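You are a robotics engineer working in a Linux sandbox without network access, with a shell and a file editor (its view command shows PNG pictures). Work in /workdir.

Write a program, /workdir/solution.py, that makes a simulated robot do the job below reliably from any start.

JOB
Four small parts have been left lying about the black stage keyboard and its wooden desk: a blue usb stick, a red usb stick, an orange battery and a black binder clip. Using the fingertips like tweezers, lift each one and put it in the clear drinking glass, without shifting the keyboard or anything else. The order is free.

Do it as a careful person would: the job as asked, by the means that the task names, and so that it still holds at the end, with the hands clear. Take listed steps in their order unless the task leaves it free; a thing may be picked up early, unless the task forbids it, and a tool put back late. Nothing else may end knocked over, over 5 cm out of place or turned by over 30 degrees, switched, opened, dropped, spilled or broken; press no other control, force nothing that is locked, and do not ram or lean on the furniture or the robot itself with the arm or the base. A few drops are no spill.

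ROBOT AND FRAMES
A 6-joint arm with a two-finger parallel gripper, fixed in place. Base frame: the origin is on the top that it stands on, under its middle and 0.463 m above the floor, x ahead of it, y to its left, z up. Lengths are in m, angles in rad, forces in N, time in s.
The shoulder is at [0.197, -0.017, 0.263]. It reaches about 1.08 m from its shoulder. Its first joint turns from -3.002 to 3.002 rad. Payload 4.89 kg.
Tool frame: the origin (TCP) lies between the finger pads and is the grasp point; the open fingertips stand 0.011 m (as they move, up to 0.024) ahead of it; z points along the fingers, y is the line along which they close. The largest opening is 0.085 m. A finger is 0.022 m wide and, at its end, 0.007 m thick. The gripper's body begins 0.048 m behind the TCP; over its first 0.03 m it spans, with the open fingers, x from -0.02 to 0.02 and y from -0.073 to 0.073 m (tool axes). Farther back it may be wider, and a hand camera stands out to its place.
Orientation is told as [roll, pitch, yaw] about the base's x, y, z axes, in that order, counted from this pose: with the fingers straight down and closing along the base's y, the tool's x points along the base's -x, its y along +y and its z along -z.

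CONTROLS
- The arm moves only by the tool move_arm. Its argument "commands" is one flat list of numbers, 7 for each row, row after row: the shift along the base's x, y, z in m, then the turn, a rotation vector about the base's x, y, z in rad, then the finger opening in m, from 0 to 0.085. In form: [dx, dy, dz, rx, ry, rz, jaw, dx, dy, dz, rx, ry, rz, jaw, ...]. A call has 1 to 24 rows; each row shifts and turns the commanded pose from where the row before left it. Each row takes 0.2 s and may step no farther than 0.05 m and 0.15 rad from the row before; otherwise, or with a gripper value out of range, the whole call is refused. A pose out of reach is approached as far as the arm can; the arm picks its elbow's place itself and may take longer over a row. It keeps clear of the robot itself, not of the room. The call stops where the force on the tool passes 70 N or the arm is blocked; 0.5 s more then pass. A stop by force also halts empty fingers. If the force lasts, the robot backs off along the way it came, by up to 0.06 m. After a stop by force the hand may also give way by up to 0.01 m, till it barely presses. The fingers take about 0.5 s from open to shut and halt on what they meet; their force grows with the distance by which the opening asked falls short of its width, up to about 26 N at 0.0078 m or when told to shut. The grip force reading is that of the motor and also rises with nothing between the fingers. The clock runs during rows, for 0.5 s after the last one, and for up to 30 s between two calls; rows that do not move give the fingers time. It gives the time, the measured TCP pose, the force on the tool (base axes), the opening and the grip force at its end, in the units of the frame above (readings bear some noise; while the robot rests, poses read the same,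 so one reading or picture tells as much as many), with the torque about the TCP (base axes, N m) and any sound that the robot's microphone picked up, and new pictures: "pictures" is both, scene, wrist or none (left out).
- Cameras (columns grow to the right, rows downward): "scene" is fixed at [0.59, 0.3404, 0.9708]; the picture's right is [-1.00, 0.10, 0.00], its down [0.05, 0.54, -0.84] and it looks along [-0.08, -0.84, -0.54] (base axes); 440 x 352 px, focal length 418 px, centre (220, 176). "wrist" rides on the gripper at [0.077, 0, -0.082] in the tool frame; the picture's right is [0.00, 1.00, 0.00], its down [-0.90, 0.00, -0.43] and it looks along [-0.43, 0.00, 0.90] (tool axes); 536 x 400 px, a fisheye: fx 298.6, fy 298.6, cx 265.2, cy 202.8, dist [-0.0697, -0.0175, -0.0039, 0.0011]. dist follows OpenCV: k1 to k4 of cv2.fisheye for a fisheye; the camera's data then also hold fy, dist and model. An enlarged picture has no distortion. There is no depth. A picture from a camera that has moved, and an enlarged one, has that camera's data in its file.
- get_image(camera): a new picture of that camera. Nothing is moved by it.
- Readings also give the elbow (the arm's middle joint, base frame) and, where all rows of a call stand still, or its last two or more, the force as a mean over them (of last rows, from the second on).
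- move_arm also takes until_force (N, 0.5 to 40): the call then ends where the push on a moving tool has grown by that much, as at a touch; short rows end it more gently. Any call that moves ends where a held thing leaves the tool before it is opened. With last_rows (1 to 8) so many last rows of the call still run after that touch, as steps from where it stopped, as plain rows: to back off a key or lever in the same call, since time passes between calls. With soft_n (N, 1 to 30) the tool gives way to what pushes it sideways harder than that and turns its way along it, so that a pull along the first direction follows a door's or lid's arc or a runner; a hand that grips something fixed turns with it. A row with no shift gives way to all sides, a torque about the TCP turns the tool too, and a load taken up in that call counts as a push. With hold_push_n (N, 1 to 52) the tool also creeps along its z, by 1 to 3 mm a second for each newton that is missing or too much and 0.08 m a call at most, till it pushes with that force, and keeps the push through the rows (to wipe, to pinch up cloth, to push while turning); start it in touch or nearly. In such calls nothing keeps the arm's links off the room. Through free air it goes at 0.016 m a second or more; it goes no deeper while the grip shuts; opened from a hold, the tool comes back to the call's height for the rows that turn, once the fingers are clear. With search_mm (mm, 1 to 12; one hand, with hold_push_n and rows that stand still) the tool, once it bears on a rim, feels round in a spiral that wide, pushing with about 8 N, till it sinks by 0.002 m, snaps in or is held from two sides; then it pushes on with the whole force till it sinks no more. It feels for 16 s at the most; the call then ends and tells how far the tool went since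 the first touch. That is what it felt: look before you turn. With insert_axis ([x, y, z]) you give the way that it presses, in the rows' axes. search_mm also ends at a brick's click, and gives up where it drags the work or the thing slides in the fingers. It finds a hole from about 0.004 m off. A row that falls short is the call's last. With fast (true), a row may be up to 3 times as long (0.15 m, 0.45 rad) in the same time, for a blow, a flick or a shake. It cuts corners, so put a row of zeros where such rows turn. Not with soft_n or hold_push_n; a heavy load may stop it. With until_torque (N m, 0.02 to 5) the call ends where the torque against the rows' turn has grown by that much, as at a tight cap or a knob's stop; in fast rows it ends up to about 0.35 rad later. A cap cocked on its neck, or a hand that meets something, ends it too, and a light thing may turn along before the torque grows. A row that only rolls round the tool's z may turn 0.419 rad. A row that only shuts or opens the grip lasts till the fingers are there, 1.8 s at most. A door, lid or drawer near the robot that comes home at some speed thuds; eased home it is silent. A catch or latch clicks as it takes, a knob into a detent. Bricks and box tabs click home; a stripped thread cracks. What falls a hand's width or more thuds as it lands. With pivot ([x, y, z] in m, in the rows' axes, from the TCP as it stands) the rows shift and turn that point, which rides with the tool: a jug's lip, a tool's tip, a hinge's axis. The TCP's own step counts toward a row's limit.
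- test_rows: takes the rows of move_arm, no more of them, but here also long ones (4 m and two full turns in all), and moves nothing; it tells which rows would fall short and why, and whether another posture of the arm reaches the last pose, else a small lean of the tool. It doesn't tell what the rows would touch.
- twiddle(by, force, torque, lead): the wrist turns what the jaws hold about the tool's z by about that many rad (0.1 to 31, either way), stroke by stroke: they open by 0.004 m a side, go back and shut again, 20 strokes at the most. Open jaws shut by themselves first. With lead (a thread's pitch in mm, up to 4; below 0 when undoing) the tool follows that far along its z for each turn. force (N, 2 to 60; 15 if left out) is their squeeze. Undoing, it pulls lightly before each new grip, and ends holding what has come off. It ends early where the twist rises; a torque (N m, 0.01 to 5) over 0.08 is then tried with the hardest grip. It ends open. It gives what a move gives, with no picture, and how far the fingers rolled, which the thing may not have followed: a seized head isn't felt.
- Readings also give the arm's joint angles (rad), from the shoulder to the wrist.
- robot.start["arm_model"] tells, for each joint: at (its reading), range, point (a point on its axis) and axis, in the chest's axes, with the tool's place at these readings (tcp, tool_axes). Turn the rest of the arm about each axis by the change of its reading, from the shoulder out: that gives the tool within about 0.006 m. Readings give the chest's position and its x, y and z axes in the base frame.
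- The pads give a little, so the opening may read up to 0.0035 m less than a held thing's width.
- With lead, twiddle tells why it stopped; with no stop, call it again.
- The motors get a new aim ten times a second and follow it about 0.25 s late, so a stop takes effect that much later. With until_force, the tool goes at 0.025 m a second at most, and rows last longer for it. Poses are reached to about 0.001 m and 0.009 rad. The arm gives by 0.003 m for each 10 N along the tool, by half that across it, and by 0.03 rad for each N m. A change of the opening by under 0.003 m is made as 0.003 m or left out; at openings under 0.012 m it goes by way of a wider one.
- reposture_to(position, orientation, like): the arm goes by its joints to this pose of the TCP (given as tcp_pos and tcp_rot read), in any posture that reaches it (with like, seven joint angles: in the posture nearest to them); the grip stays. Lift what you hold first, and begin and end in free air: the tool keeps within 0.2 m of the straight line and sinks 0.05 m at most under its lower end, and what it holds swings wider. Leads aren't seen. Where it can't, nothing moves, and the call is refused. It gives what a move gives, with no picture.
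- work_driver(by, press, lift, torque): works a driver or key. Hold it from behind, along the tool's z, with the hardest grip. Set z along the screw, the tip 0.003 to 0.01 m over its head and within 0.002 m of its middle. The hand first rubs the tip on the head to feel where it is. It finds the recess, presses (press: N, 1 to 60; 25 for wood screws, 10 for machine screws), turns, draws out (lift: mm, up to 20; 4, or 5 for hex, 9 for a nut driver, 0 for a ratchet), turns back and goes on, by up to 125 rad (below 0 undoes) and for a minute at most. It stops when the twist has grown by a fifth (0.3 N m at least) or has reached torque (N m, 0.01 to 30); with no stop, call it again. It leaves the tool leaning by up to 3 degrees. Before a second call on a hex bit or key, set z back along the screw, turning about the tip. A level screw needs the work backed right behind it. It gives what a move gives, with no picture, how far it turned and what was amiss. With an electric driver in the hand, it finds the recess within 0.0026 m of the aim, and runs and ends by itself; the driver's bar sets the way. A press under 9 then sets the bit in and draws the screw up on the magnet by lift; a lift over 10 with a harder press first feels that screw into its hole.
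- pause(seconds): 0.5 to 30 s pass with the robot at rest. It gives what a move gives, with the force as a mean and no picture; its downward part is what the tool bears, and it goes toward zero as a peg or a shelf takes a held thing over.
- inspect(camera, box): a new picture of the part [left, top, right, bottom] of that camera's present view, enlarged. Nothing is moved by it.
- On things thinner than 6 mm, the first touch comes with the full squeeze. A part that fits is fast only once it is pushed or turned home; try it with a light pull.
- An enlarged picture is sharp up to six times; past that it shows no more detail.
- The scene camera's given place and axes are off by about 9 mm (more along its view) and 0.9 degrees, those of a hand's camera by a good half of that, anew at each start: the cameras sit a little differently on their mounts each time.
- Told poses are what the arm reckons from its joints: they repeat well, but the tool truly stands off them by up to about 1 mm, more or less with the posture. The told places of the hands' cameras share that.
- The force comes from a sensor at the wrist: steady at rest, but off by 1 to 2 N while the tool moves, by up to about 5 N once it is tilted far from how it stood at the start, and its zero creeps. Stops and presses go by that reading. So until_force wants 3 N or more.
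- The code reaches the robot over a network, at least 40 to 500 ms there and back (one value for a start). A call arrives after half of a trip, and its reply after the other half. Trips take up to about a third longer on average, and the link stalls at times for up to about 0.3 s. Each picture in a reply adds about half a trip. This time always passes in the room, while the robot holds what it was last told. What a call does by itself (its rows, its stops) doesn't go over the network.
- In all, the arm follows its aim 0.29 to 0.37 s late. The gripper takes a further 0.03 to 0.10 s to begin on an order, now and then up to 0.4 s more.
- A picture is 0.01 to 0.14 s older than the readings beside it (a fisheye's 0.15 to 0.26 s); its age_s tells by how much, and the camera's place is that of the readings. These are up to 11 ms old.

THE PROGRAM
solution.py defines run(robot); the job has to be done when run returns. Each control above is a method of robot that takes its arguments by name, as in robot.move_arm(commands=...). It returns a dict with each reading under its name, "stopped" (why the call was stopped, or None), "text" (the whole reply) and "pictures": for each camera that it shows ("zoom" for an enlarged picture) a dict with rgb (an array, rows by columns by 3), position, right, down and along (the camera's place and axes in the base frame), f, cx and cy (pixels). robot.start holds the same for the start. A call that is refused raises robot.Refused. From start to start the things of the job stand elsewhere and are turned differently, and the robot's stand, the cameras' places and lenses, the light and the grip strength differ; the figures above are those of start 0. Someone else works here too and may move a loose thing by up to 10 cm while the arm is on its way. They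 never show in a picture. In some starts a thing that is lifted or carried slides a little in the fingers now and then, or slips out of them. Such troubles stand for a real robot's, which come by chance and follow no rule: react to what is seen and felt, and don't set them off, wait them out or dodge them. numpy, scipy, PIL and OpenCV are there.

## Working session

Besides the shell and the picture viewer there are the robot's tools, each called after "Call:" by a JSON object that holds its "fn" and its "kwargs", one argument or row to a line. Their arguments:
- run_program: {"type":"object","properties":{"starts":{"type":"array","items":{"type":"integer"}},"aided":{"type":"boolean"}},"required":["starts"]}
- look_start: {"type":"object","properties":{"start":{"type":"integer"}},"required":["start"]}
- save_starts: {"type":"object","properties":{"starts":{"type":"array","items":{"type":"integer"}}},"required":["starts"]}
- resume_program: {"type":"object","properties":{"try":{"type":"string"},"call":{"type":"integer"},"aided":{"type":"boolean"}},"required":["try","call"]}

Start 0 reads:
time: 0.0
tcp_pos: [0.1374, -0.4538, 0.6054]
tcp_rot: [0.002, 0.0, 0.002]
ft_force: [0.0, 0.0, 0.0]
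ft_torque: [0.0, 0.0, 0.0]
grip_width: 0.0852
finger_force: 0.1
joint angles: [-1.696, -0.04, 0.0, 1.192, 1.15, 1.571, -1.698]
elbow: [0.0688, 0.016, 0.6881]
chest position: [-0.0, -0.0, 0.2632]
chest axes: [[1.0, 0.0, 0.0], [0.0, 1.0, 0.0], [0.0, 0.0, 1.0]]
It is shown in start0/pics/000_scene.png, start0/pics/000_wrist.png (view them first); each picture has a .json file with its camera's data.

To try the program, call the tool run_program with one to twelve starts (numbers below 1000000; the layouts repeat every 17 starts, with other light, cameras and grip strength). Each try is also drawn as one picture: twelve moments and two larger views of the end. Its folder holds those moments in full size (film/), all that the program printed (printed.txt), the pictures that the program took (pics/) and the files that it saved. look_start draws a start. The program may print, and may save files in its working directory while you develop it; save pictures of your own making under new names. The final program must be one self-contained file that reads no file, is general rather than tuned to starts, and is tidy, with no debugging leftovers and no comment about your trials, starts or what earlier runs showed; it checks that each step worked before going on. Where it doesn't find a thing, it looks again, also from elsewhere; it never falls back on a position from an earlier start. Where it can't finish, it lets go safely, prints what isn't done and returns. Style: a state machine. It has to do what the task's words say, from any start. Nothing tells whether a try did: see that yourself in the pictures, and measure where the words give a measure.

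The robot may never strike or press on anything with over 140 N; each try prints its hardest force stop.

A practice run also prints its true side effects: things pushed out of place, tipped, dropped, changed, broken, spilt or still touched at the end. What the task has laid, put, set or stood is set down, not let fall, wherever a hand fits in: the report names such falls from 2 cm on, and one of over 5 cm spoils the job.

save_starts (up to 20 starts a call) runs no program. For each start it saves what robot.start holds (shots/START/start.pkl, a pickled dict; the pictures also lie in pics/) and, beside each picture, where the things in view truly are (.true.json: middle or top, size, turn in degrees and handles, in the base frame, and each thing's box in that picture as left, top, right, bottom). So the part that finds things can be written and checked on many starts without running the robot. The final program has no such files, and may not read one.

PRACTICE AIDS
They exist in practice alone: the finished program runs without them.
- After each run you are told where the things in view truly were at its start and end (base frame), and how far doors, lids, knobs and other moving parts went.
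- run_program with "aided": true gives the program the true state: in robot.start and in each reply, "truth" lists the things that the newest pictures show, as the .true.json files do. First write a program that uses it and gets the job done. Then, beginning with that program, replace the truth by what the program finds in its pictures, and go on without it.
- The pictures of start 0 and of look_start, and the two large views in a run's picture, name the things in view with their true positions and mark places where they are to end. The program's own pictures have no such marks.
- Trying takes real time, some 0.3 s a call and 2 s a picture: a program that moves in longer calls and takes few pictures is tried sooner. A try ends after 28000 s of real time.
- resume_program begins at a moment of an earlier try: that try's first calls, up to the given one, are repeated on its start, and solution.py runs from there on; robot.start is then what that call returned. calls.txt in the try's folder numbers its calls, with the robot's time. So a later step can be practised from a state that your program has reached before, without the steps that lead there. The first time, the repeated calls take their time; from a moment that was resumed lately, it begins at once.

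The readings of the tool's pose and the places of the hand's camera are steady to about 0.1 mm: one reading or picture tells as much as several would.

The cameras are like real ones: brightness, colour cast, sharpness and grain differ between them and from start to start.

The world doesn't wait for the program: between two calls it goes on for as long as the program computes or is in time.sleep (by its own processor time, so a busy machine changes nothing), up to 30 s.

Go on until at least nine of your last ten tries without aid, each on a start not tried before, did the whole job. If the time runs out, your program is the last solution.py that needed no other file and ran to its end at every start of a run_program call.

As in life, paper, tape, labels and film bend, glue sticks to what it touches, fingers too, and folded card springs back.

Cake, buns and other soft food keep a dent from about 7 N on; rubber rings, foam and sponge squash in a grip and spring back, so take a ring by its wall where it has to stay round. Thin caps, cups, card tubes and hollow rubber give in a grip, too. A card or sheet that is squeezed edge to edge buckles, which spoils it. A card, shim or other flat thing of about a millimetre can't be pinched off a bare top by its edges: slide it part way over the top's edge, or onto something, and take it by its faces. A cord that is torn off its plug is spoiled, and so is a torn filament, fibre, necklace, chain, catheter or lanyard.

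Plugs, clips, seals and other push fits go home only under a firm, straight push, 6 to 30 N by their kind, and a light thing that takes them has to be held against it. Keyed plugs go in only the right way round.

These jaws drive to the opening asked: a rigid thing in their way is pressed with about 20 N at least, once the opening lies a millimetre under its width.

```bash
cd /workdir; ls -laR . | head -50; cat start0/pics/*.json; nproc; python3 -c "import numpy, scipy, cv2, PIL; print(numpy.__version__, scipy.__version__, cv2.__version__, PIL.__version__)"; python3 --version
```

```text
.:
total 16
drwxr-xr-x  4 agent agent 4096 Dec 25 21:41 .
drwxr-xr-x 22 root  root  4096 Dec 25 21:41 ..
drwxr-xr-x  2 agent agent 4096 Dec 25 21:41 pics
drwxr-xr-x  3 agent agent 4096 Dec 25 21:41 start0

./pics:
total 8
drwxr-xr-x 2 agent agent 4096 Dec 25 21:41 .
drwxr-xr-x 4 agent agent 4096 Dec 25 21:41 ..

./start0:
total 12
drwxr-xr-x 3 agent agent 4096 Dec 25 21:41 .
drwxr-xr-x 4 agent agent 4096 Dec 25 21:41 ..
drwxr-xr-x 2 agent agent 4096 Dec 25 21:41 pics

./start0/pics:
total 652
drwxr-xr-x 2 agent agent   4096 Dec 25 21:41 .
drwxr-xr-x 3 agent agent   4096 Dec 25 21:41 ..
-rw-r--r-- 1 agent agent    195 Jan  1  1970 000_scene.json
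-rw-r--r-- 1 agent agent 293004 Jan  1  1970 000_scene.png
-rw-r--r-- 1 agent agent    275 Jan  1  1970 000_wrist.json
-rw-r--r-- 1 agent agent 355827 Jan  1  1970 000_wrist.png
{"position": [0.59, 0.3404, 0.9708], "right": [-0.9955, 0.0952, 0.0], "down": [0.0518, 0.5417, -0.839], "along": [-0.0799, -0.8352, -0.5441], "f": 417.5, "cx": 220.0, "cy": 176.0, "age_s": 0.031}{"position": [0.0609, -0.4542, 0.6867], "right": [-0.0021, 1.0, -0.0004], "down": [0.9022, 0.0022, 0.4314], "along": [0.4314, 0.0006, -0.9022], "f": 298.6, "cx": 265.2, "cy": 202.8, "fy": 298.6, "dist": [-0.0697, -0.0175, -0.0039, 0.0011], "model": "fisheye", "age_s": 0.209}2
2.3.5 1.16.1 4.12.0 12.3.0
Python 3.13.15
```

View /workdir/start0/pics/000_scene.png

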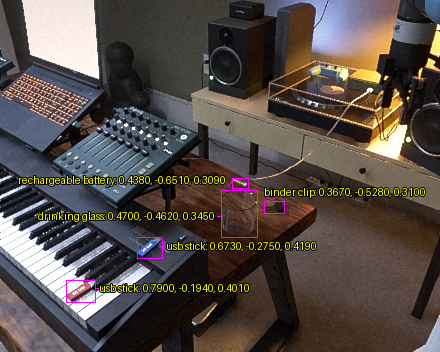

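View /workdir/start0/pics/000_wrist.png

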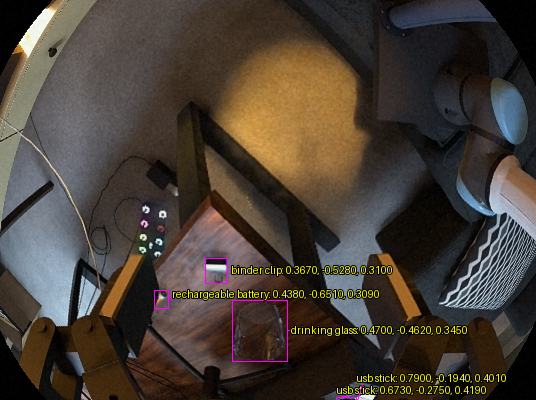

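Call:
{"fn": "save_starts", "kwargs": {
  "starts": [0,1,2,3,4,5,6,7,8,9,10,11,12,13,14,15,16]
}}

```text
shots/0: start.pkl, pics/000_scene.true.json, pics/000_wrist.true.json
shots/1: start.pkl, pics/000_scene.true.json, pics/000_wrist.true.json
shots/2: start.pkl, pics/000_scene.true.json, pics/000_wrist.true.json
shots/3: start.pkl, pics/000_scene.true.json, pics/000_wrist.true.json
shots/4: start.pkl, pics/000_scene.true.json, pics/000_wrist.true.json
shots/5: start.pkl, pics/000_scene.true.json, pics/000_wrist.true.json
shots/6: start.pkl, pics/000_scene.true.json, pics/000_wrist.true.json
shots/7: start.pkl, pics/000_scene.true.json, pics/000_wrist.true.json
shots/8: start.pkl, pics/000_scene.true.json, pics/000_wrist.true.json
shots/9: start.pkl, pics/000_scene.true.json, pics/000_wrist.true.json
shots/10: start.pkl, pics/000_scene.true.json, pics/000_wrist.true.json
shots/11: start.pkl, pics/000_scene.true.json, pics/000_wrist.true.json
shots/12: start.pkl, pics/000_scene.true.json, pics/000_wrist.true.json
shots/13: start.pkl, pics/000_scene.true.json, pics/000_wrist.true.json
shots/14: start.pkl, pics/000_scene.true.json, pics/000_wrist.true.json
shots/15: start.pkl, pics/000_scene.true.json, pics/000_wrist.true.json
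shots/16: start.pkl, pics/000_scene.true.json, pics/000_wrist.true.json
```

```bash
cd /workdir; ls -R shots/0; cat shots/0/pics/*.true.json; python3 -c "
import pickle,pprint
d=pickle.load(open('shots/0/start.pkl','rb'))
for k,v in d.items():
    if k=='pictures':
        for c,p in v.items(): print(c,{a:(b.shape if a=='rgb' else b) for a,b in p.items()})
    else: print(k, v)
"; pip list 2>/dev/null; free -g
```

```text
shots/0:
pics
start.pkl

shots/0/pics:
000_scene.json
000_scene.png
000_scene.true.json
000_wrist.json
000_wrist.png
000_wrist.true.json
{"time_s": 0.0, "things": [{"name": "usb stick", "centre": [0.673, -0.275, 0.419], "size": [0.018, 0.008, 0.042], "yaw": 135.0, "tilt": 97, "foot_top_z": [0.413, 0.425], "box": [137, 237, 162, 258]}, {"name": "drinking glass", "centre": [0.47, -0.462, 0.345], "size": [0.086, 0.084, 0.085], "yaw": -117.0, "tilt": 0, "foot_top_z": [0.302, 0.387], "box": [221, 190, 257, 237]}, {"name": "usb stick", "centre": [0.79, -0.194, 0.401], "size": [0.018, 0.008, 0.042], "yaw": 131.0, "tilt": 90, "foot_top_z": [0.397, 0.405], "box": [66, 280, 95, 302]}, {"name": "rechargeable battery", "centre": [0.438, -0.651, 0.309], "size": [0.05, 0.014, 0.014], "yaw": 135.0, "tilt": 0, "foot_top_z": [0.302, 0.316], "box": [232, 178, 248, 188]}, {"name": "binder clip", "centre": [0.367, -0.528, 0.31], "size": [0.032, 0.053, 0.017], "yaw": -91.0, "tilt": 0, "foot_top_z": [0.302, 0.319], "box": [264, 201, 284, 213]}]}{"time_s": 0.0, "things": [{"name": "usb stick", "centre": [0.673, -0.275, 0.419], "size": [0.018, 0.008, 0.042], "yaw": 135.0, "tilt": 97, "foot_top_z": [0.413, 0.425], "box": [336, 397, 356, 406]}, {"name": "drinking glass", "centre": [0.47, -0.462, 0.345], "size": [0.086, 0.084, 0.085], "yaw": -117.0, "tilt": 0, "foot_top_z": [0.302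, 0.387], "box": [232, 300, 287, 361]}, {"name": "usb stick", "centre": [0.79, -0.194, 0.401], "size": [0.018, 0.008, 0.042], "yaw": 131.0, "tilt": 90, "foot_top_z": [0.397, 0.405], "box": [356, 404, 368, 412]}, {"name": "rechargeable battery", "centre": [0.438, -0.651, 0.309], "size": [0.05, 0.014, 0.014], "yaw": 135.0, "tilt": 0, "foot_top_z": [0.302, 0.316], "box": [154, 290, 168, 308]}, {"name": "binder clip", "centre": [0.367, -0.528, 0.31], "size": [0.032, 0.053, 0.017], "yaw": -91.0, "tilt": 0, "foot_top_z": [0.302, 0.319], "box": [205, 258, 227, 283]}]}stopped None
text time: 0.0
tcp_pos: [0.1374, -0.4538, 0.6054]
tcp_rot: [0.002, 0.0, 0.002]
ft_force: [0.0, 0.0, 0.0]
ft_torque: [0.0, 0.0, 0.0]
grip_width: 0.0852
finger_force: 0.1
joint angles: [-1.696, -0.04, 0.0, 1.192, 1.15, 1.571, -1.698]
elbow: [0.0688, 0.016, 0.6881]
chest position: [-0.0, -0.0, 0.2632]
chest axes: [[1.0, 0.0, 0.0], [0.0, 1.0, 0.0], [0.0, 0.0, 1.0]]
time 0.0
tcp_pos [0.1374, -0.4538, 0.6054]
tcp_rot [0.002, 0.0, 0.002]
ft_force [0.0, 0.0, 0.0]
ft_torque [0.0, 0.0, 0.0]
grip_width 0.0852
finger_force 0.1
joint angles [-1.696, -0.04, 0.0, 1.192, 1.15, 1.571, -1.698]
elbow [0.0688, 0.016, 0.6881]
chest position [-0.0, -0.0, 0.2632]
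chest axes [[1.0, 0.0, 0.0], [0.0, 1.0, 0.0], [0.0, 0.0, 1.0]]
scene {'position': array([0.59  , 0.3404, 0.9708]), 'right': array([-0.9955,  0.0952,  0.    ]), 'down': array([ 0.0518,  0.5417, -0.839 ]), 'along': array([-0.0799, -0.8352, -0.5441]), 'f': 417.5, 'cx': 220.0, 'cy': 176.0, 'age_s': 0.031, 'rgb': (352, 440, 3)}
wrist {'position': array([ 0.0609, -0.4542,  0.6867]), 'right': array([-2.1e-03,  1.0e+00, -4.0e-04]), 'down': array([0.9022, 0.0022, 0.4314]), 'along': array([ 4.314e-01,  6.000e-04, -9.022e-01]), 'f': 298.6, 'cx': 265.2, 'cy': 202.8, 'fy': 298.6, 'dist': array([-0.0697, -0.0175, -0.0039,  0.0011]), 'model': 'fisheye', 'age_s': 0.209, 'rgb': (400, 536, 3)}
arm_model {'at': [-1.69681, -0.04084, 0.0, 1.19154, 1.14965, 1.57149, -1.69803], 'range': [[-2.96706, 2.96706], [-1.65806, 1.95477], [0.0, 0.0], [0.03491, 2.86234], [-1.15192, 4.76475], [-2.96706, 2.96706], [-3.05433, 3.05433]], 'point': [[0.06, 0.0, 0.0], [0.1969, -0.0173, 0.0], [0.1969, -0.0173, 0.0], [0.0691, 0.0163, 0.4247], [0.0241, -0.3388, 0.5845], [0.1501, -0.3547, 0.5845], [0.1375, -0.4538, 0.4844]], 'axis': [[0.0, 0.0, 1.0], [0.9921, -0.1256, 0.0], [0.0, 0.0, 0.0], [0.9921, -0.1256, 0.0], [-0.9921, 0.1256, 0.0], [0.1256, 0.9921, 0.0011], [-0.0005, 0.0012, -1.0]], 'slides': [False, False, False, False, False, False, False], 'tcp': [0.1375, -0.4537, 0.3424], 'tool_axes': [[-1.0, -0.0013, 0.0005], [-0.0013, 1.0, 0.0012], [-0.0005, 0.0012, -1.0]]}
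               total        used        free      shared  buff/cache   available
Mem:               3           0           3           0           0           3
Swap:              0           0           0
```

```bash
cd /workdir; python3 -c "
import pickle,json,numpy as np
from PIL import Image, ImageDraw
for s in range(17):
    d=pickle.load(open(f'shots/{s}/start.pkl','rb'))
    print('==',s,d['tcp_pos'],d['tcp_rot'],d['joint angles'],d['chest position'], d['pictures']['scene']['position'],d['pictures']['scene']['along'],d['pictures']['scene']['f'],d['pictures']['wrist']['f'])
    seen={}
    for c in ('scene','wrist'):
        t=json.load(open(f'shots/{s}/pics/000_{c}.true.json'))
        for th in t['things']:
            k=(th['name'],tuple(th['centre']))
            seen.setdefault(k,[th,[]])[1].append(c)
    for k,(th,c) in sorted(seen.items()): print('   ',th['name'],th['centre'],th['size'],th['yaw'],th['tilt'],th['foot_top_z'],c)
for c in ('scene','wrist'):
  for g in range(3):
    ims=[Image.open(f'shots/{s}/pics/000_{c}.png') for s in range(g*6,min(17,g*6+6))]
    w,h=ims[0].size
    M=Image.new('RGB',(w*3,h*2))
    for i,im in enumerate(ims): M.paste(im,((i%3)*w,(i//3)*h))
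    M.save(f'pics/m_{c}_{g}.png')
"
```

```text
== 0 [0.1374, -0.4538, 0.6054] [0.002, 0.0, 0.002] [-1.696, -0.04, 0.0, 1.192, 1.15, 1.571, -1.698] [-0.0, -0.0, 0.2632] [0.59   0.3404 0.9708] [-0.0799 -0.8352 -0.5441] 417.5 298.6
    binder clip [0.367, -0.528, 0.31] [0.032, 0.053, 0.017] -91.0 0 [0.302, 0.319] ['scene', 'wrist']
    drinking glass [0.47, -0.462, 0.345] [0.086, 0.084, 0.085] -117.0 0 [0.302, 0.387] ['scene', 'wrist']
    rechargeable battery [0.438, -0.651, 0.309] [0.05, 0.014, 0.014] 135.0 0 [0.302, 0.316] ['scene', 'wrist']
    usb stick [0.673, -0.275, 0.419] [0.018, 0.008, 0.042] 135.0 97 [0.413, 0.425] ['scene', 'wrist']
    usb stick [0.79, -0.194, 0.401] [0.018, 0.008, 0.042] 131.0 90 [0.397, 0.405] ['scene', 'wrist']
== 1 [0.3877, 0.0176, 0.6151] [0.0, 0.0, 0.0] [-0.367, -0.339, 0.0, 1.395, 1.054, 1.571, -0.367] [0.0003, -0.0002, 0.2632] [ 0.0153 -0.6498  1.1593] [ 0.5422  0.3833 -0.7477] 367.2 298.6
    binder clip [0.327, -0.491, 0.31] [0.032, 0.053, 0.017] -22.0 0 [0.302, 0.319] ['scene', 'wrist']
    drinking glass [0.455, -0.429, 0.345] [0.086, 0.084, 0.085] -51.0 0 [0.302, 0.387] ['scene', 'wrist']Traceback (most recent call last):
  File "<string>", line 13, in <module>
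    for k,(th,c) in sorted(seen.items()): print('   ',th['name'],th['centre'],th['size'],th['yaw'],th['tilt'],th['foot_top_z'],c)
                                                                              ~~^^^^^^^^
KeyError: 'size'
```

```bash
cd /workdir; cat shots/1/pics/*.true.json; echo; python3 -c "
import pickle,json,numpy as np
from PIL import Image, ImageDraw
for s in range(17):
    d=pickle.load(open(f'shots/{s}/start.pkl','rb'))
    print('==',s,d['tcp_pos'],d['tcp_rot'],d['joint angles'][0], d['pictures']['scene']['position'],d['pictures']['scene']['along'],d['pictures']['scene']['f'],d['pictures']['wrist']['f'])
    seen={}
    for c in ('scene','wrist'):
        t=json.load(open(f'shots/{s}/pics/000_{c}.true.json'))
        for th in t['things']:
            k=(th['name'],tuple(th.get('centre',th.get('top',[]))))
            seen.setdefault(k,[th,[]])[1].append(c[0])
    for k,(th,c) in sorted(seen.items()): print('   ',th['name'][:8],k[1],th.get('yaw'),th.get('tilt'),th.get('foot_top_z'),''.join(c))
for c in ('scene','wrist'):
  for g in range(3):
    ims=[Image.open(f'shots/{s}/pics/000_{c}.png') for s in range(g*6,min(17,g*6+6))]
    w,h=ims[0].size
    M=Image.new('RGB',(w*3,h*2))
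    for i,im in enumerate(ims): M.paste(im,((i%3)*w,(i//3)*h))
    M.save(f'pics/m_{c}_{g}.png')
"
```

```text
{"time_s": 0.0, "things": [{"name": "usb stick", "centre": [0.673, -0.275, 0.419], "size": [0.018, 0.008, 0.042], "yaw": 135.0, "tilt": 97, "foot_top_z": [0.413, 0.425], "box": [247, 142, 256, 154]}, {"name": "drinking glass", "centre": [0.455, -0.429, 0.345], "size": [0.086, 0.084, 0.085], "yaw": -51.0, "tilt": 0, "foot_top_z": [0.302, 0.387], "box": [240, 217, 274, 260]}, {"name": "usb stick", "centre": [0.79, -0.194, 0.401], "size": [0.018, 0.008, 0.042], "yaw": 131.0, "tilt": 90, "foot_top_z": [0.397, 0.405], "box": [245, 115, 253, 127]}, {"name": "rechargeable battery", "centre": [0.438, -0.651, 0.309], "size": [0.05, 0.014, 0.014], "yaw": 135.0, "tilt": 0, "foot_top_z": [0.302, 0.316], "box": [319, 294, 341, 303]}, {"name": "binder clip", "centre": [0.327, -0.491, 0.31], "size": [0.032, 0.053, 0.017], "yaw": -22.0, "tilt": 0, "foot_top_z": [0.302, 0.319], "box": [241, 289, 261, 311]}, {"name": "keyboard power switch", "centre": [0.605, -0.293, 0.424], "moves": "turns", "axis": [0.71, -0.71, 0.0], "pivot": [0.605, -0.293, 0.422], "now": 11.0, "shut_open": [-11.0, 11.0]}]}{"time_s": 0.0, "things": [{"name": "usb stick", "centre": [0.673, -0.275, 0.419], "size": [0.018, 0.008, 0.042], "yaw": 135.0, "tilt": 97, "foot_top_z": [0.413, 0.425]}, {"name": "drinking glass", "centre": [0.455, -0.429, 0.345], "size": [0.086, 0.084, 0.085], "yaw": -51.0, "tilt": 0, "foot_top_z": [0.302, 0.387], "box": [1, 159, 47, 221]}, {"name": "usb stick", "centre": [0.79, -0.194, 0.401], "size": [0.018, 0.008, 0.042], "yaw": 131.0, "tilt": 90, "foot_top_z": [0.397, 0.405], "box": [141, 349, 165, 366]}, {"name": "rechargeable battery", "centre": [0.438, -0.651, 0.309], "size": [0.05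, 0.014, 0.014], "yaw": 135.0, "tilt": 0, "foot_top_z": [0.302, 0.316], "box": [-13, 169, -8, 187]}, {"name": "binder clip", "centre": [0.327, -0.491, 0.31], "size": [0.032, 0.053, 0.017], "yaw": -22.0, "tilt": 0, "foot_top_z": [0.302, 0.319], "box": [1, 107, 22, 134]}, {"name": "keyboard power switch", "centre": [0.605, -0.293, 0.424], "moves": "turns", "axis": [0.71, -0.71, 0.0], "pivot": [0.605, -0.293, 0.422], "now": 11.0, "shut_open": [-11.0, 11.0], "box": [67, 285, 79, 298]}]}
== 0 [0.1374, -0.4538, 0.6054] [0.002, 0.0, 0.002] -1.696 [0.59   0.3404 0.9708] [-0.0799 -0.8352 -0.5441] 417.5 298.6
    binder c (0.367, -0.528, 0.31) -91.0 0 [0.302, 0.319] sw
    drinking (0.47, -0.462, 0.345) -117.0 0 [0.302, 0.387] sw
    recharge (0.438, -0.651, 0.309) 135.0 0 [0.302, 0.316] sw
    usb stic (0.673, -0.275, 0.419) 135.0 97 [0.413, 0.425] sw
    usb stic (0.79, -0.194, 0.401) 131.0 90 [0.397, 0.405] sw
== 1 [0.3877, 0.0176, 0.6151] [0.0, 0.0, 0.0] -0.367 [ 0.0153 -0.6498  1.1593] [ 0.5422  0.3833 -0.7477] 367.2 298.6
    binder c (0.327, -0.491, 0.31) -22.0 0 [0.302, 0.319] sw
    drinking (0.455, -0.429, 0.345) -51.0 0 [0.302, 0.387] sw
    keyboard (0.605, -0.293, 0.424) None None None sw
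    recharge (0.438, -0.651, 0.309) 135.0 0 [0.302, 0.316] sw
    usb stic (0.673, -0.275, 0.419) 135.0 97 [0.413, 0.425] sw
    usb stic (0.79, -0.194, 0.401) 131.0 90 [0.397, 0.405] sw
== 2 [0.213, -0.3244, 0.6499] [0.0, 0.0, 0.0] -1.513 [0.3696 0.3643 1.0101] [ 0.1571 -0.8252 -0.5426] 405.8 298.6
    binder c (0.349, -0.469, 0.31) 137.0 0 [0.302, 0.319] sw
    channel  (0.617, -0.496, 0.559) None None None sw
    drinking (0.528, -0.385, 0.345) 15.0 0 [0.302, 0.387] sw
    recharge (0.438, -0.651, 0.309) 135.0 0 [0.302, 0.316] sw
    usb stic (0.673, -0.275, 0.419) 135.0 97 [0.413, 0.425] sw
    usb stic (0.79, -0.194, 0.401) 131.0 90 [0.397, 0.405] sw
    white ma (0.592, -0.473, 0.552) None None None sw
== 3 [0.3877, -0.015, 0.6237] [0.0, 0.0, -0.002] -0.466 [0.9622 0.2089 0.9577] [-0.6066 -0.5635 -0.5609] 438.6 298.6
    binder c (0.287, -0.569, 0.31) -152.0 0 [0.302, 0.319] sw
    drinking (0.419, -0.426, 0.345) -141.0 0 [0.302, 0.387] sw
    highest  (0.691, -0.229, 0.384) None None None sw
    keyboard (0.57, -0.328, 0.424) None None None sw
    recharge (0.403, -0.686, 0.309) 135.0 0 [0.302, 0.316] sw
    usb stic (0.637, -0.31, 0.419) 135.0 97 [0.413, 0.425] sw
    usb stic (0.754, -0.229, 0.401) 131.0 90 [0.397, 0.405] sw
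== 4 [0.4707, 0.0545, 0.6045] [-0.003, -0.004, 0.001] -0.197 [ 0.1476 -0.854   1.0754] [ 0.3123  0.6286 -0.7123] 347.9 298.6
    binder c (0.353, -0.489, 0.31) 135.0 0 [0.302, 0.319] sw
    drinking (0.504, -0.347, 0.345) 132.0 0 [0.302, 0.387] sw
    highest  (0.727, -0.194, 0.384) None None None sw
    keyboard (0.605, -0.293, 0.424) None None None sw
    recharge (0.438, -0.651, 0.309) 135.0 0 [0.302, 0.316] sw
    usb stic (0.673, -0.275, 0.419) 135.0 97 [0.413, 0.425] sw
    usb stic (0.79, -0.194, 0.401) 131.0 90 [0.397, 0.405] sw
    very hig (0.731, -0.235, 0.396) None None None sw
    very hig (0.748, -0.202, 0.384) None None None sw
== 5 [0.1261, -0.3671, 0.5811] [0.0, 0.001, 0.002] -1.759 [ 0.3101 -0.9203  1.1455] [ 0.1451  0.5924 -0.7925] 338.0 298.6
    binder c (0.322, -0.62, 0.31) 103.0 0 [0.302, 0.319] sw
    drinking (0.489, -0.473, 0.345) -143.0 0 [0.302, 0.387] sw
    recharge (0.438, -0.721, 0.309) 135.0 0 [0.302, 0.316] sw
    usb stic (0.673, -0.346, 0.419) 135.0 97 [0.413, 0.425] sw
    usb stic (0.79, -0.264, 0.401) 131.0 90 [0.397, 0.405] sw
== 6 [0.4506, -0.1476, 0.6062] [0.0, 0.0, 0.0] -0.688 [ 0.0234 -0.736   1.0611] [ 0.5668  0.4708 -0.6761] 363.2 298.6
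    binder c (0.353, -0.514, 0.31) 134.0 0 [0.302, 0.319] sw
    channel  (0.638, -0.477, 0.552) None None None sw
    channel  (0.658, -0.458, 0.544) None None None sw
    channel  (0.617, -0.496, 0.559) None None None sw
    channel  (0.677, -0.478, 0.544) None None None sw
    drinking (0.514, -0.405, 0.345) -27.0 0 [0.302, 0.387] sw
    highest  (0.727, -0.194, 0.384) None None None sw
    recharge (0.438, -0.651, 0.309) 135.0 0 [0.302, 0.316] sw
    usb stic (0.673, -0.275, 0.419) 135.0 97 [0.413, 0.425] sw
    usb stic (0.79, -0.194, 0.401) 131.0 90 [0.397, 0.405] sw
    very hig (0.766, -0.22, 0.384) None None None sw
    very hig (0.731, -0.235, 0.396) None None None sw
    very hig (0.748, -0.202, 0.384) None None None sw
    very hig (0.769, -0.272, 0.396) None None None sw
    very hig (0.75, -0.253, 0.396) None None None sw
    white ma (0.592, -0.473, 0.552) None None None sw
== 7 [0.1591, -0.354, 0.5814] [0.002, 0.0, 0.0] -1.67 [-0.0976 -0.7672  0.9939] [ 0.6906  0.4091 -0.5964] 380.4 298.6
    binder c (0.329, -0.582, 0.31) 55.0 0 [0.302, 0.319] sw
    drinking (0.454, -0.468, 0.345) -98.0 0 [0.302, 0.387] sw
    recharge (0.438, -0.721, 0.309) 135.0 0 [0.302, 0.316] sw
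    usb stic (0.673, -0.346, 0.419) 135.0 97 [0.413, 0.425] sw
    usb stic (0.79, -0.264, 0.401) 131.0 90 [0.397, 0.405] sw
== 8 [0.3182, -0.2223, 0.5813] [0.0, 0.0, 0.0] -1.115 [ 0.1159 -0.8075  1.0703] [ 0.3886  0.5824 -0.714 ] 338.9 298.6
    binder c (0.342, -0.572, 0.31) -56.0 0 [0.302, 0.319] sw
    channel  (0.638, -0.477, 0.552) None None None sw
    channel  (0.676, -0.442, 0.536) None None None sw
    channel  (0.658, -0.458, 0.544) None None None sw
    channel  (0.617, -0.496, 0.559) None None None sw
    channel  (0.656, -0.497, 0.552) None None None sw
    channel  (0.694, -0.462, 0.536) None None None sw
    channel  (0.677, -0.478, 0.544) None None None sw
    channel  (0.636, -0.516, 0.559) None None None sw
    drinking (0.432, -0.487, 0.345) -4.0 0 [0.302, 0.387] sw
    keyboard (0.605, -0.293, 0.424) None None None sw
    recharge (0.438, -0.651, 0.309) 135.0 0 [0.302, 0.316] sw
    usb stic (0.673, -0.275, 0.419) 135.0 97 [0.413, 0.425] sw
    usb stic (0.79, -0.194, 0.401) 131.0 90 [0.397, 0.405] sw
== 9 [0.3242, -0.2126, 0.6753] [0.0, 0.0, 0.0] -1.084 [-0.0756 -0.688   1.0231] [ 0.6576  0.3806 -0.6501] 342.7 298.6
    binder c (0.28, -0.532, 0.31) 134.0 1 [0.301, 0.319] sw
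    channel  (0.638, -0.477, 0.552) None None None sw
    channel  (0.636, -0.516, 0.559) None None None sw
    controll (0.665, -0.407, 0.526) None None None sw
    controll (0.694, -0.379, 0.515) None None None sw
    controll (0.68, -0.393, 0.52) None None None sw
    drinking (0.402, -0.503, 0.345) 166.0 0 [0.302, 0.387] sw
    keyboard (0.605, -0.293, 0.424) None None None sw
    recharge (0.438, -0.651, 0.309) 135.0 0 [0.302, 0.316] sw
    usb stic (0.673, -0.275, 0.419) 135.0 97 [0.413, 0.425] sw
    usb stic (0.79, -0.194, 0.401) 131.0 90 [0.397, 0.405] sw
== 10 [0.4626, -0.1051, 0.6097] [-0.002, 0.0, 0.0] -0.583 [ 0.1131 -0.8224  1.1233] [ 0.3916  0.5161 -0.7618] 332.7 298.6
    binder c (0.312, -0.644, 0.31) -130.0 0 [0.302, 0.319] sw
    controll (0.665, -0.477, 0.526) None None None sw
    controll (0.68, -0.463, 0.52) None None None sw
    drinking (0.436, -0.482, 0.345) 113.0 0 [0.302, 0.387] sw
    highest  (0.727, -0.264, 0.384) None None None sw
    keyboard (0.605, -0.363, 0.424) None None None sw
    recharge (0.438, -0.721, 0.309) 135.0 0 [0.302, 0.316] sw
    usb stic (0.673, -0.346, 0.419) 135.0 97 [0.413, 0.425] sw
    usb stic (0.79, -0.264, 0.401) 131.0 90 [0.397, 0.405] sw
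    very hig (0.766, -0.29, 0.384) None None None sw
    very hig (0.731, -0.305, 0.396) None None None sw
    very hig (0.748, -0.273, 0.384) None None None sw
    very hig (0.769, -0.343, 0.396) None None None sw
    very hig (0.784, -0.308, 0.384) None None None sw
    very hig (0.75, -0.324, 0.396) None None None sw
== 11 [0.2048, -0.3299, 0.6578] [0.0, 0.0, 0.0] -1.539 [0.8569 0.1704 1.0963] [-0.4074 -0.5575 -0.7233] 409.2 298.6
    binder c (0.33, -0.537, 0.31) -51.0 0 [0.302, 0.319] sw
    drinking (0.42, -0.427, 0.345) -88.0 0 [0.302, 0.387] sw
    recharge (0.438, -0.651, 0.309) 135.0 0 [0.302, 0.316] sw
    usb stic (0.673, -0.275, 0.419) 135.0 97 [0.413, 0.425] sw
    usb stic (0.79, -0.194, 0.401) 131.0 90 [0.397, 0.405] sw
    white ma (0.592, -0.473, 0.552) None None None sw
== 12 [0.163, -0.3519, 0.6039] [0.0, -0.002, -0.004] -1.66 [ 0.0538 -0.6499  1.1494] [ 0.5432  0.358  -0.7594] 354.0 298.6
    binder c (0.337, -0.508, 0.31) -68.0 0 [0.302, 0.319] sw
    drinking (0.448, -0.434, 0.345) 63.0 0 [0.302, 0.387] sw
    recharge (0.438, -0.651, 0.309) 135.0 0 [0.302, 0.316] sw
    usb stic (0.673, -0.275, 0.419) 135.0 97 [0.413, 0.425] sw
    usb stic (0.79, -0.194, 0.401) 131.0 90 [0.397, 0.405] sw
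== 13 [0.4399, -0.2321, 0.616] [-0.002, 0.0, 0.002] -0.853 [-0.0246 -0.7058  1.039 ] [ 0.6391  0.4112 -0.65  ] 369.1 298.6
    binder c (0.346, -0.503, 0.31) 80.0 0 [0.302, 0.319] sw
    channel  (0.638, -0.477, 0.552) None None None sw
    channel  (0.737, -0.384, 0.507) None None None sw
    channel  (0.658, -0.458, 0.544) None None None sw
    channel  (0.749, -0.374, 0.503) None None None sw
    channel  (0.617, -0.496, 0.559) None None None sw
    channel  (0.656, -0.497, 0.552) None None None sw
    channel  (0.677, -0.478, 0.544) None None None sw
    channel  (0.636, -0.516, 0.559) None None None sw
    controll (0.694, -0.379, 0.515) None None None sw
    drinking (0.489, -0.398, 0.345) -111.0 0 [0.302, 0.387] sw
    keyboard (0.605, -0.293, 0.424) None None None sw
    recharge (0.438, -0.651, 0.309) 135.0 0 [0.302, 0.316] sw
    usb stic (0.673, -0.275, 0.419) 135.0 97 [0.413, 0.425] sw
    usb stic (0.79, -0.194, 0.401) 131.0 90 [0.397, 0.405] sw
    very hig (0.731, -0.235, 0.396) None None None sw
== 14 [0.3878, 0.0024, 0.6495] [0.0, 0.002, 0.0] -0.414 [-0.0177 -0.5827  1.1646] [ 0.5708  0.3    -0.7643] 345.9 298.6
    binder c (0.301, -0.544, 0.31) 58.0 0 [0.302, 0.319] sw
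    drinking (0.535, -0.358, 0.345) 149.0 0 [0.302, 0.387] sw
    keyboard (0.605, -0.293, 0.424) None None None sw
    recharge (0.438, -0.651, 0.309) 135.0 0 [0.302, 0.316] sw
    usb stic (0.673, -0.275, 0.419) 135.0 97 [0.413, 0.425] sw
    usb stic (0.79, -0.194, 0.401) 131.0 90 [0.397, 0.405] sw
== 15 [0.4492, -0.1527, 0.6225] [0.0, 0.0, 0.0] -0.7 [-0.0288 -0.3873  1.1877] [ 0.5671 -0.0164 -0.8235] 311.2 298.6
    binder c (0.291, -0.536, 0.31) -101.0 0 [0.302, 0.319] sw
    channel  (0.638, -0.477, 0.552) None None None sw
    channel  (0.658, -0.458, 0.544) None None None sw
    channel  (0.617, -0.496, 0.559) None None None sw
    channel  (0.656, -0.497, 0.552) None None None sw
    channel  (0.677, -0.478, 0.544) None None None sw
    drinking (0.499, -0.39, 0.345) -14.0 0 [0.302, 0.387] sw
    highest  (0.727, -0.194, 0.384) None None None sw
    recharge (0.438, -0.651, 0.309) 135.0 0 [0.302, 0.316] sw
    usb stic (0.673, -0.275, 0.419) 135.0 97 [0.413, 0.425] sw
    usb stic (0.79, -0.194, 0.401) 131.0 90 [0.397, 0.405] sw
    very hig (0.766, -0.22, 0.384) None None None sw
    very hig (0.731, -0.235, 0.396) None None None sw
    very hig (0.748, -0.202, 0.384) None None None sw
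    very hig (0.75, -0.253, 0.396) None None None sw
    white ma (0.592, -0.473, 0.552) None None None sw
== 16 [0.112, -0.4188, 0.5818] [-0.004, -0.003, 0.0] -1.772 [0.8606 0.1702 1.0662] [-0.3996 -0.5793 -0.7104] 417.2 298.6
    binder c (0.35, -0.506, 0.31) -6.0 0 [0.302, 0.319] sw
    drinking (0.491, -0.429, 0.345) -28.0 0 [0.302, 0.387] sw
    recharge (0.438, -0.651, 0.309) 135.0 0 [0.302, 0.316] sw
    usb stic (0.673, -0.275, 0.419) 135.0 97 [0.413, 0.425] sw
    usb stic (0.79, -0.194, 0.401) 131.0 90 [0.397, 0.405] sw
```

View /workdir/pics/m_scene_0.png

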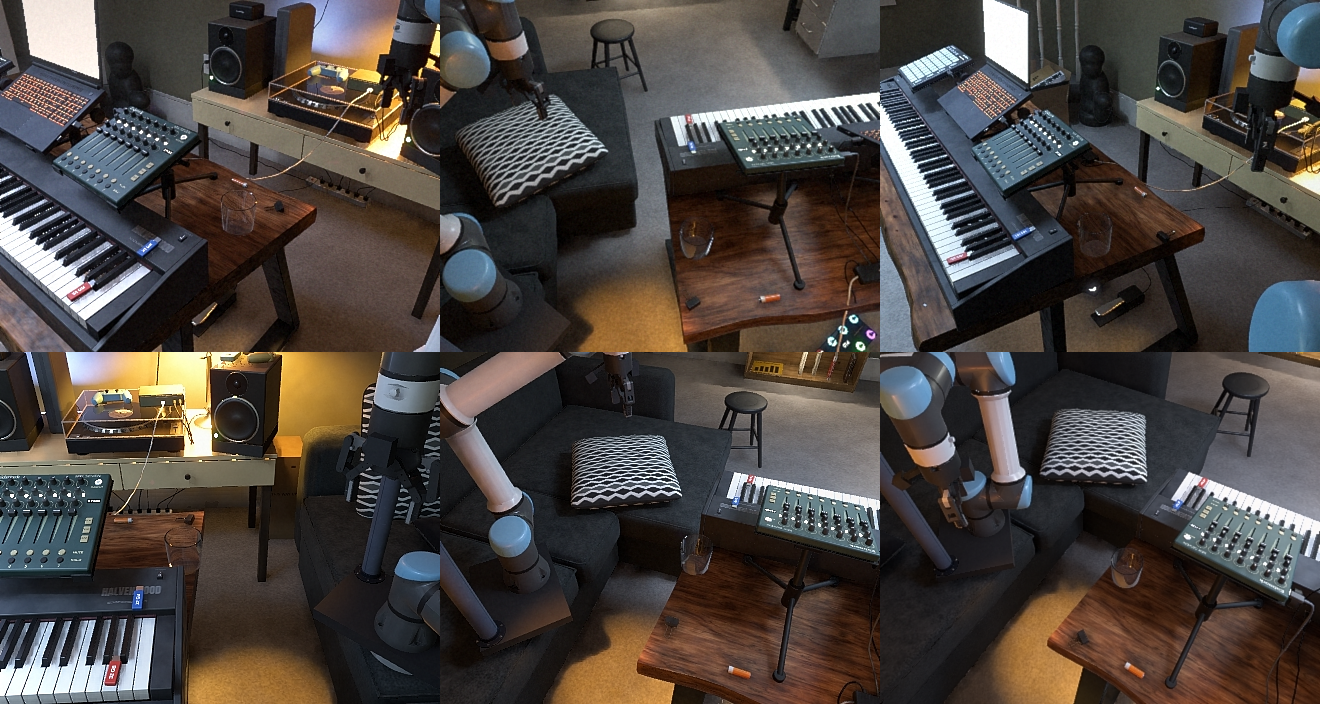

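View /workdir/pics/m_scene_1.png

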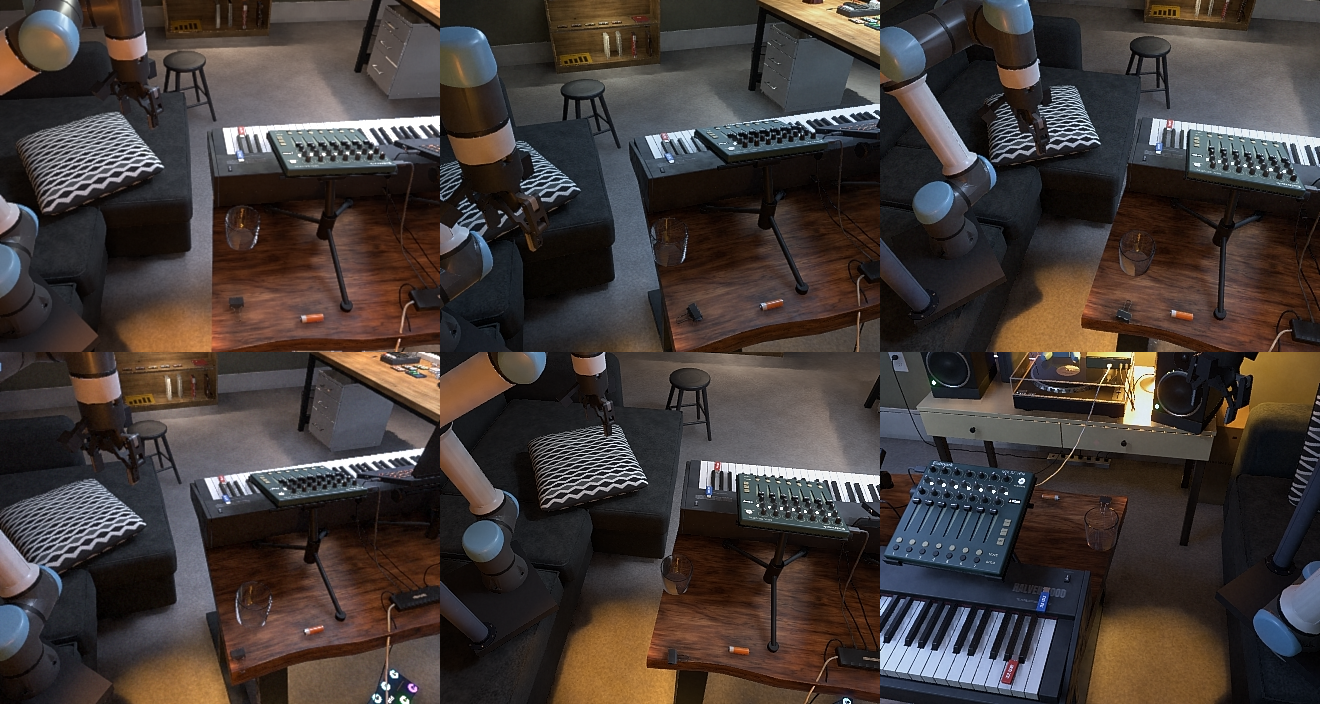

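View /workdir/pics/m_wrist_0.png

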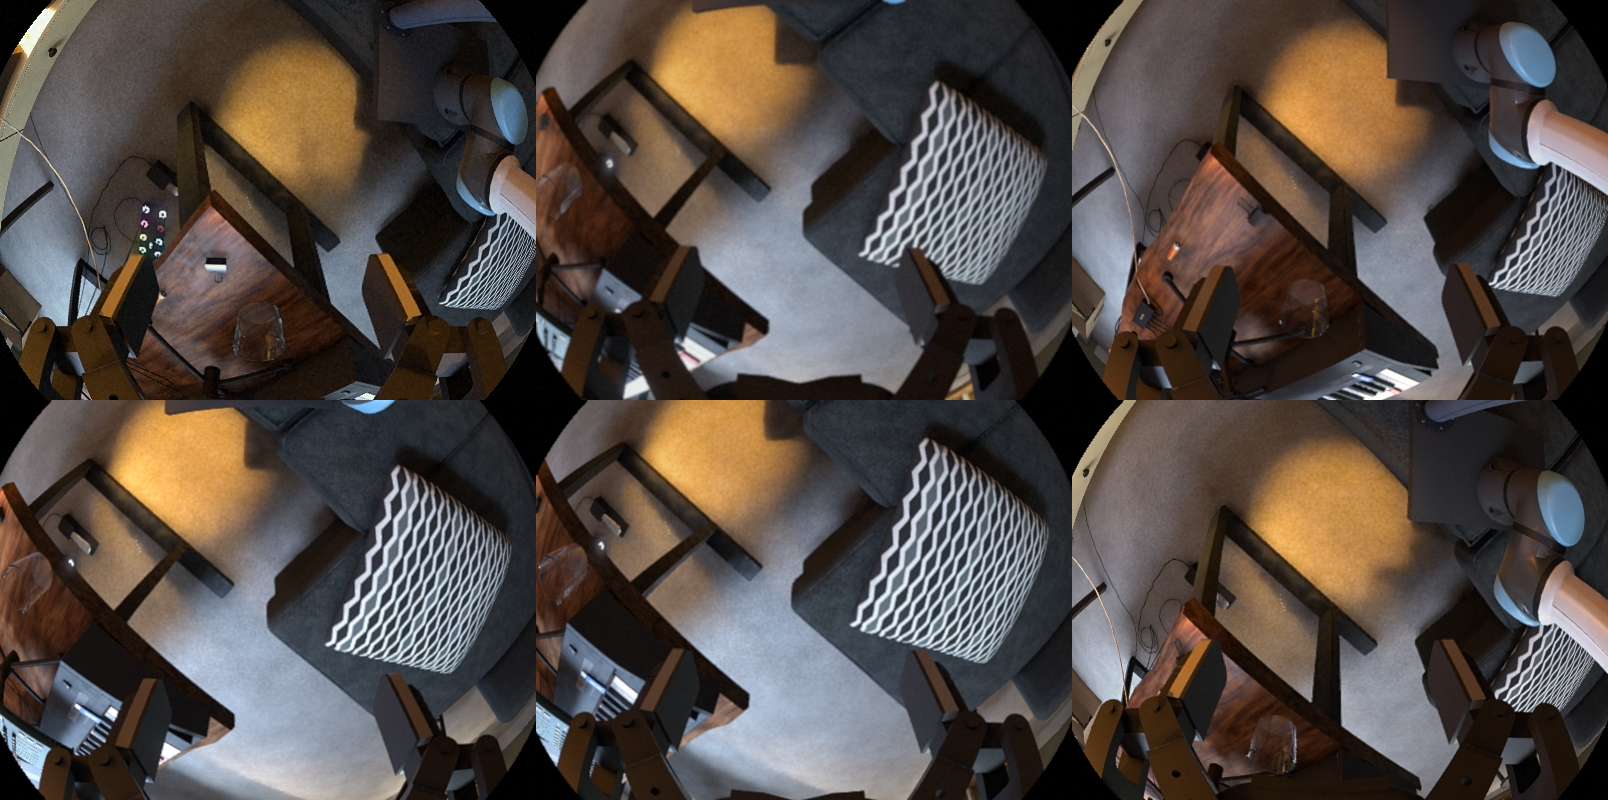

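```bash
mkdir -p /workdir/dev; cd /workdir; cat > dev/base.py <<'EOF'
import numpy as np, cv2, pickle
from scipy.spatial.transform import Rotation as Rot
R0 = np.diag([-1., 1., -1.])
def Rof(rpy): return Rot.from_euler('xyz', rpy).as_matrix() @ R0
def Ryaw(yaw, tilt=0.0, roll=0.0):
    return Rot.from_euler('xyz', [roll, tilt, yaw]).as_matrix() @ R0
class Arm:
    def __init__(s, robot):
        s.r = robot; s.last = robot.start; s.jaw = 0.085; s.log = []
    @property
    def p(s): return np.array(s.last['tcp_pos'])
    @property
    def R(s): return Rof(s.last['tcp_rot'])
    def go(s, p=None, R=None, jaw=None, step=0.045, pictures=None, hold=0, **kw):
        p = s.p if p is None else np.array(p, float)
        R = s.R if R is None else R
        if jaw is not None: s.jaw = jaw
        d = p - s.p; w = Rot.from_matrix(R @ s.R.T).as_rotvec()
        n = max(1, int(np.ceil(max(np.linalg.norm(d) / step, np.linalg.norm(w) / 0.14))))
        rows = [list(d / n) + list(w / n) + [s.jaw]] * n + [[0] * 6 + [s.jaw]] * hold
        while rows:
            part, rows = rows[:24], rows[24:]
            k = dict(kw)
            if pictures and not rows: k['pictures'] = pictures
            s.last = s.r.move_arm(commands=[float(x) for r in part for x in r], **k)
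            if s.last['stopped']:
                print('stopped', s.last['stopped']); break
        return s.last
    def keep(s, reply, tag):
        for c, pic in reply['pictures'].items():
            s.log.append(dict(tag=tag, cam=c, pic=pic, p=s.p, R=s.R, w=s.last['grip_width']))
    def save(s): pickle.dump(s.log, open('log.pkl', 'wb'))
def project(pic, P):
    P = np.atleast_2d(P) - np.array(pic['position'])
    x, y, z = P @ np.array(pic['right']), P @ np.array(pic['down']), P @ np.array(pic['along'])
    if 'dist' in pic:
        r = np.hypot(x, y); t = np.arctan2(r, z); k = pic['dist']
        td = t * (1 + k[0] * t**2 + k[1] * t**4 + k[2] * t**6 + k[3] * t**8)
        return np.stack([pic['cx'] + pic['f'] * td * x / r, pic['cy'] + pic['fy'] * td * y / r], -1)
    return np.stack([pic['cx'] + pic['f'] * x / z, pic['cy'] + pic['f'] * y / z], -1)
EOF
cat dev/base.py > solution.py; cat >> solution.py <<'EOF'
def run(robot):
    a = Arm(robot)
    T = robot.start['truth']
    print(type(T), T if not isinstance(T, dict) else T.keys())
    things = T if isinstance(T, list) else T.get('things', T)
    th = {}
    for t in things:
        n = t['name']
        if n == 'usb stick': n = 'blue' if t['tilt'] > 93 else 'red'
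        th[n] = np.array(t['centre'])
    def zoom(P, half, tag):
        uv = project(a.pic, P)[0]
        box = [uv[0] - half * 1.34, uv[1] - half, uv[0] + half * 1.34, uv[1] + half]
        try:
            r = robot.inspect(camera='wrist', box=[int(b) for b in box])
        except robot.Refused as e:
            print('refused', e); return
        a.keep(r, tag)
        print(tag, box, r['text'], {k: (v.shape if k == 'rgb' else v) for k, v in r['pictures']['zoom'].items()})
    def view(p, R, tag):
        r = a.go(p, R, pictures='wrist', hold=2); a.keep(r, tag); a.pic = r['pictures']['wrist']
        print(tag, r['text'])
    a.go([a.p[0], a.p[1], 0.68])
    view([0.45, -0.47, 0.64], Ryaw(-np.pi / 4, 0.3), 'desk')
    for n in ('drinking glass', 'binder clip', 'rechargeable battery'):
        zoom(th[n], 50 if n[0] == 'd' else 33, n)
    view([0.70, -0.26, 0.66], Ryaw(-np.pi / 4, 0.3), 'keys')
    for n in ('red', 'blue'):
        zoom(th[n], 33, n)
    view(th['red'] + [0, 0, 0.10], Ryaw(np.pi / 4), 'overred')
    zoom(th['red'], 50, 'red2')
    a.go(a.p + [0, 0, 0.15])
    view(th['drinking glass'] + [0, 0, 0.30], Ryaw(-np.pi / 4), 'g0')
    view(th['drinking glass'] + [0, 0, 0.12], Ryaw(-np.pi / 4), 'overglass')
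    zoom(th['drinking glass'], 110, 'glass2')
    r = a.go(jaw=0.018, hold=3, pictures='both'); a.keep(r, 'closed')
    a.save()
EOF
```

```text
(no output)
```

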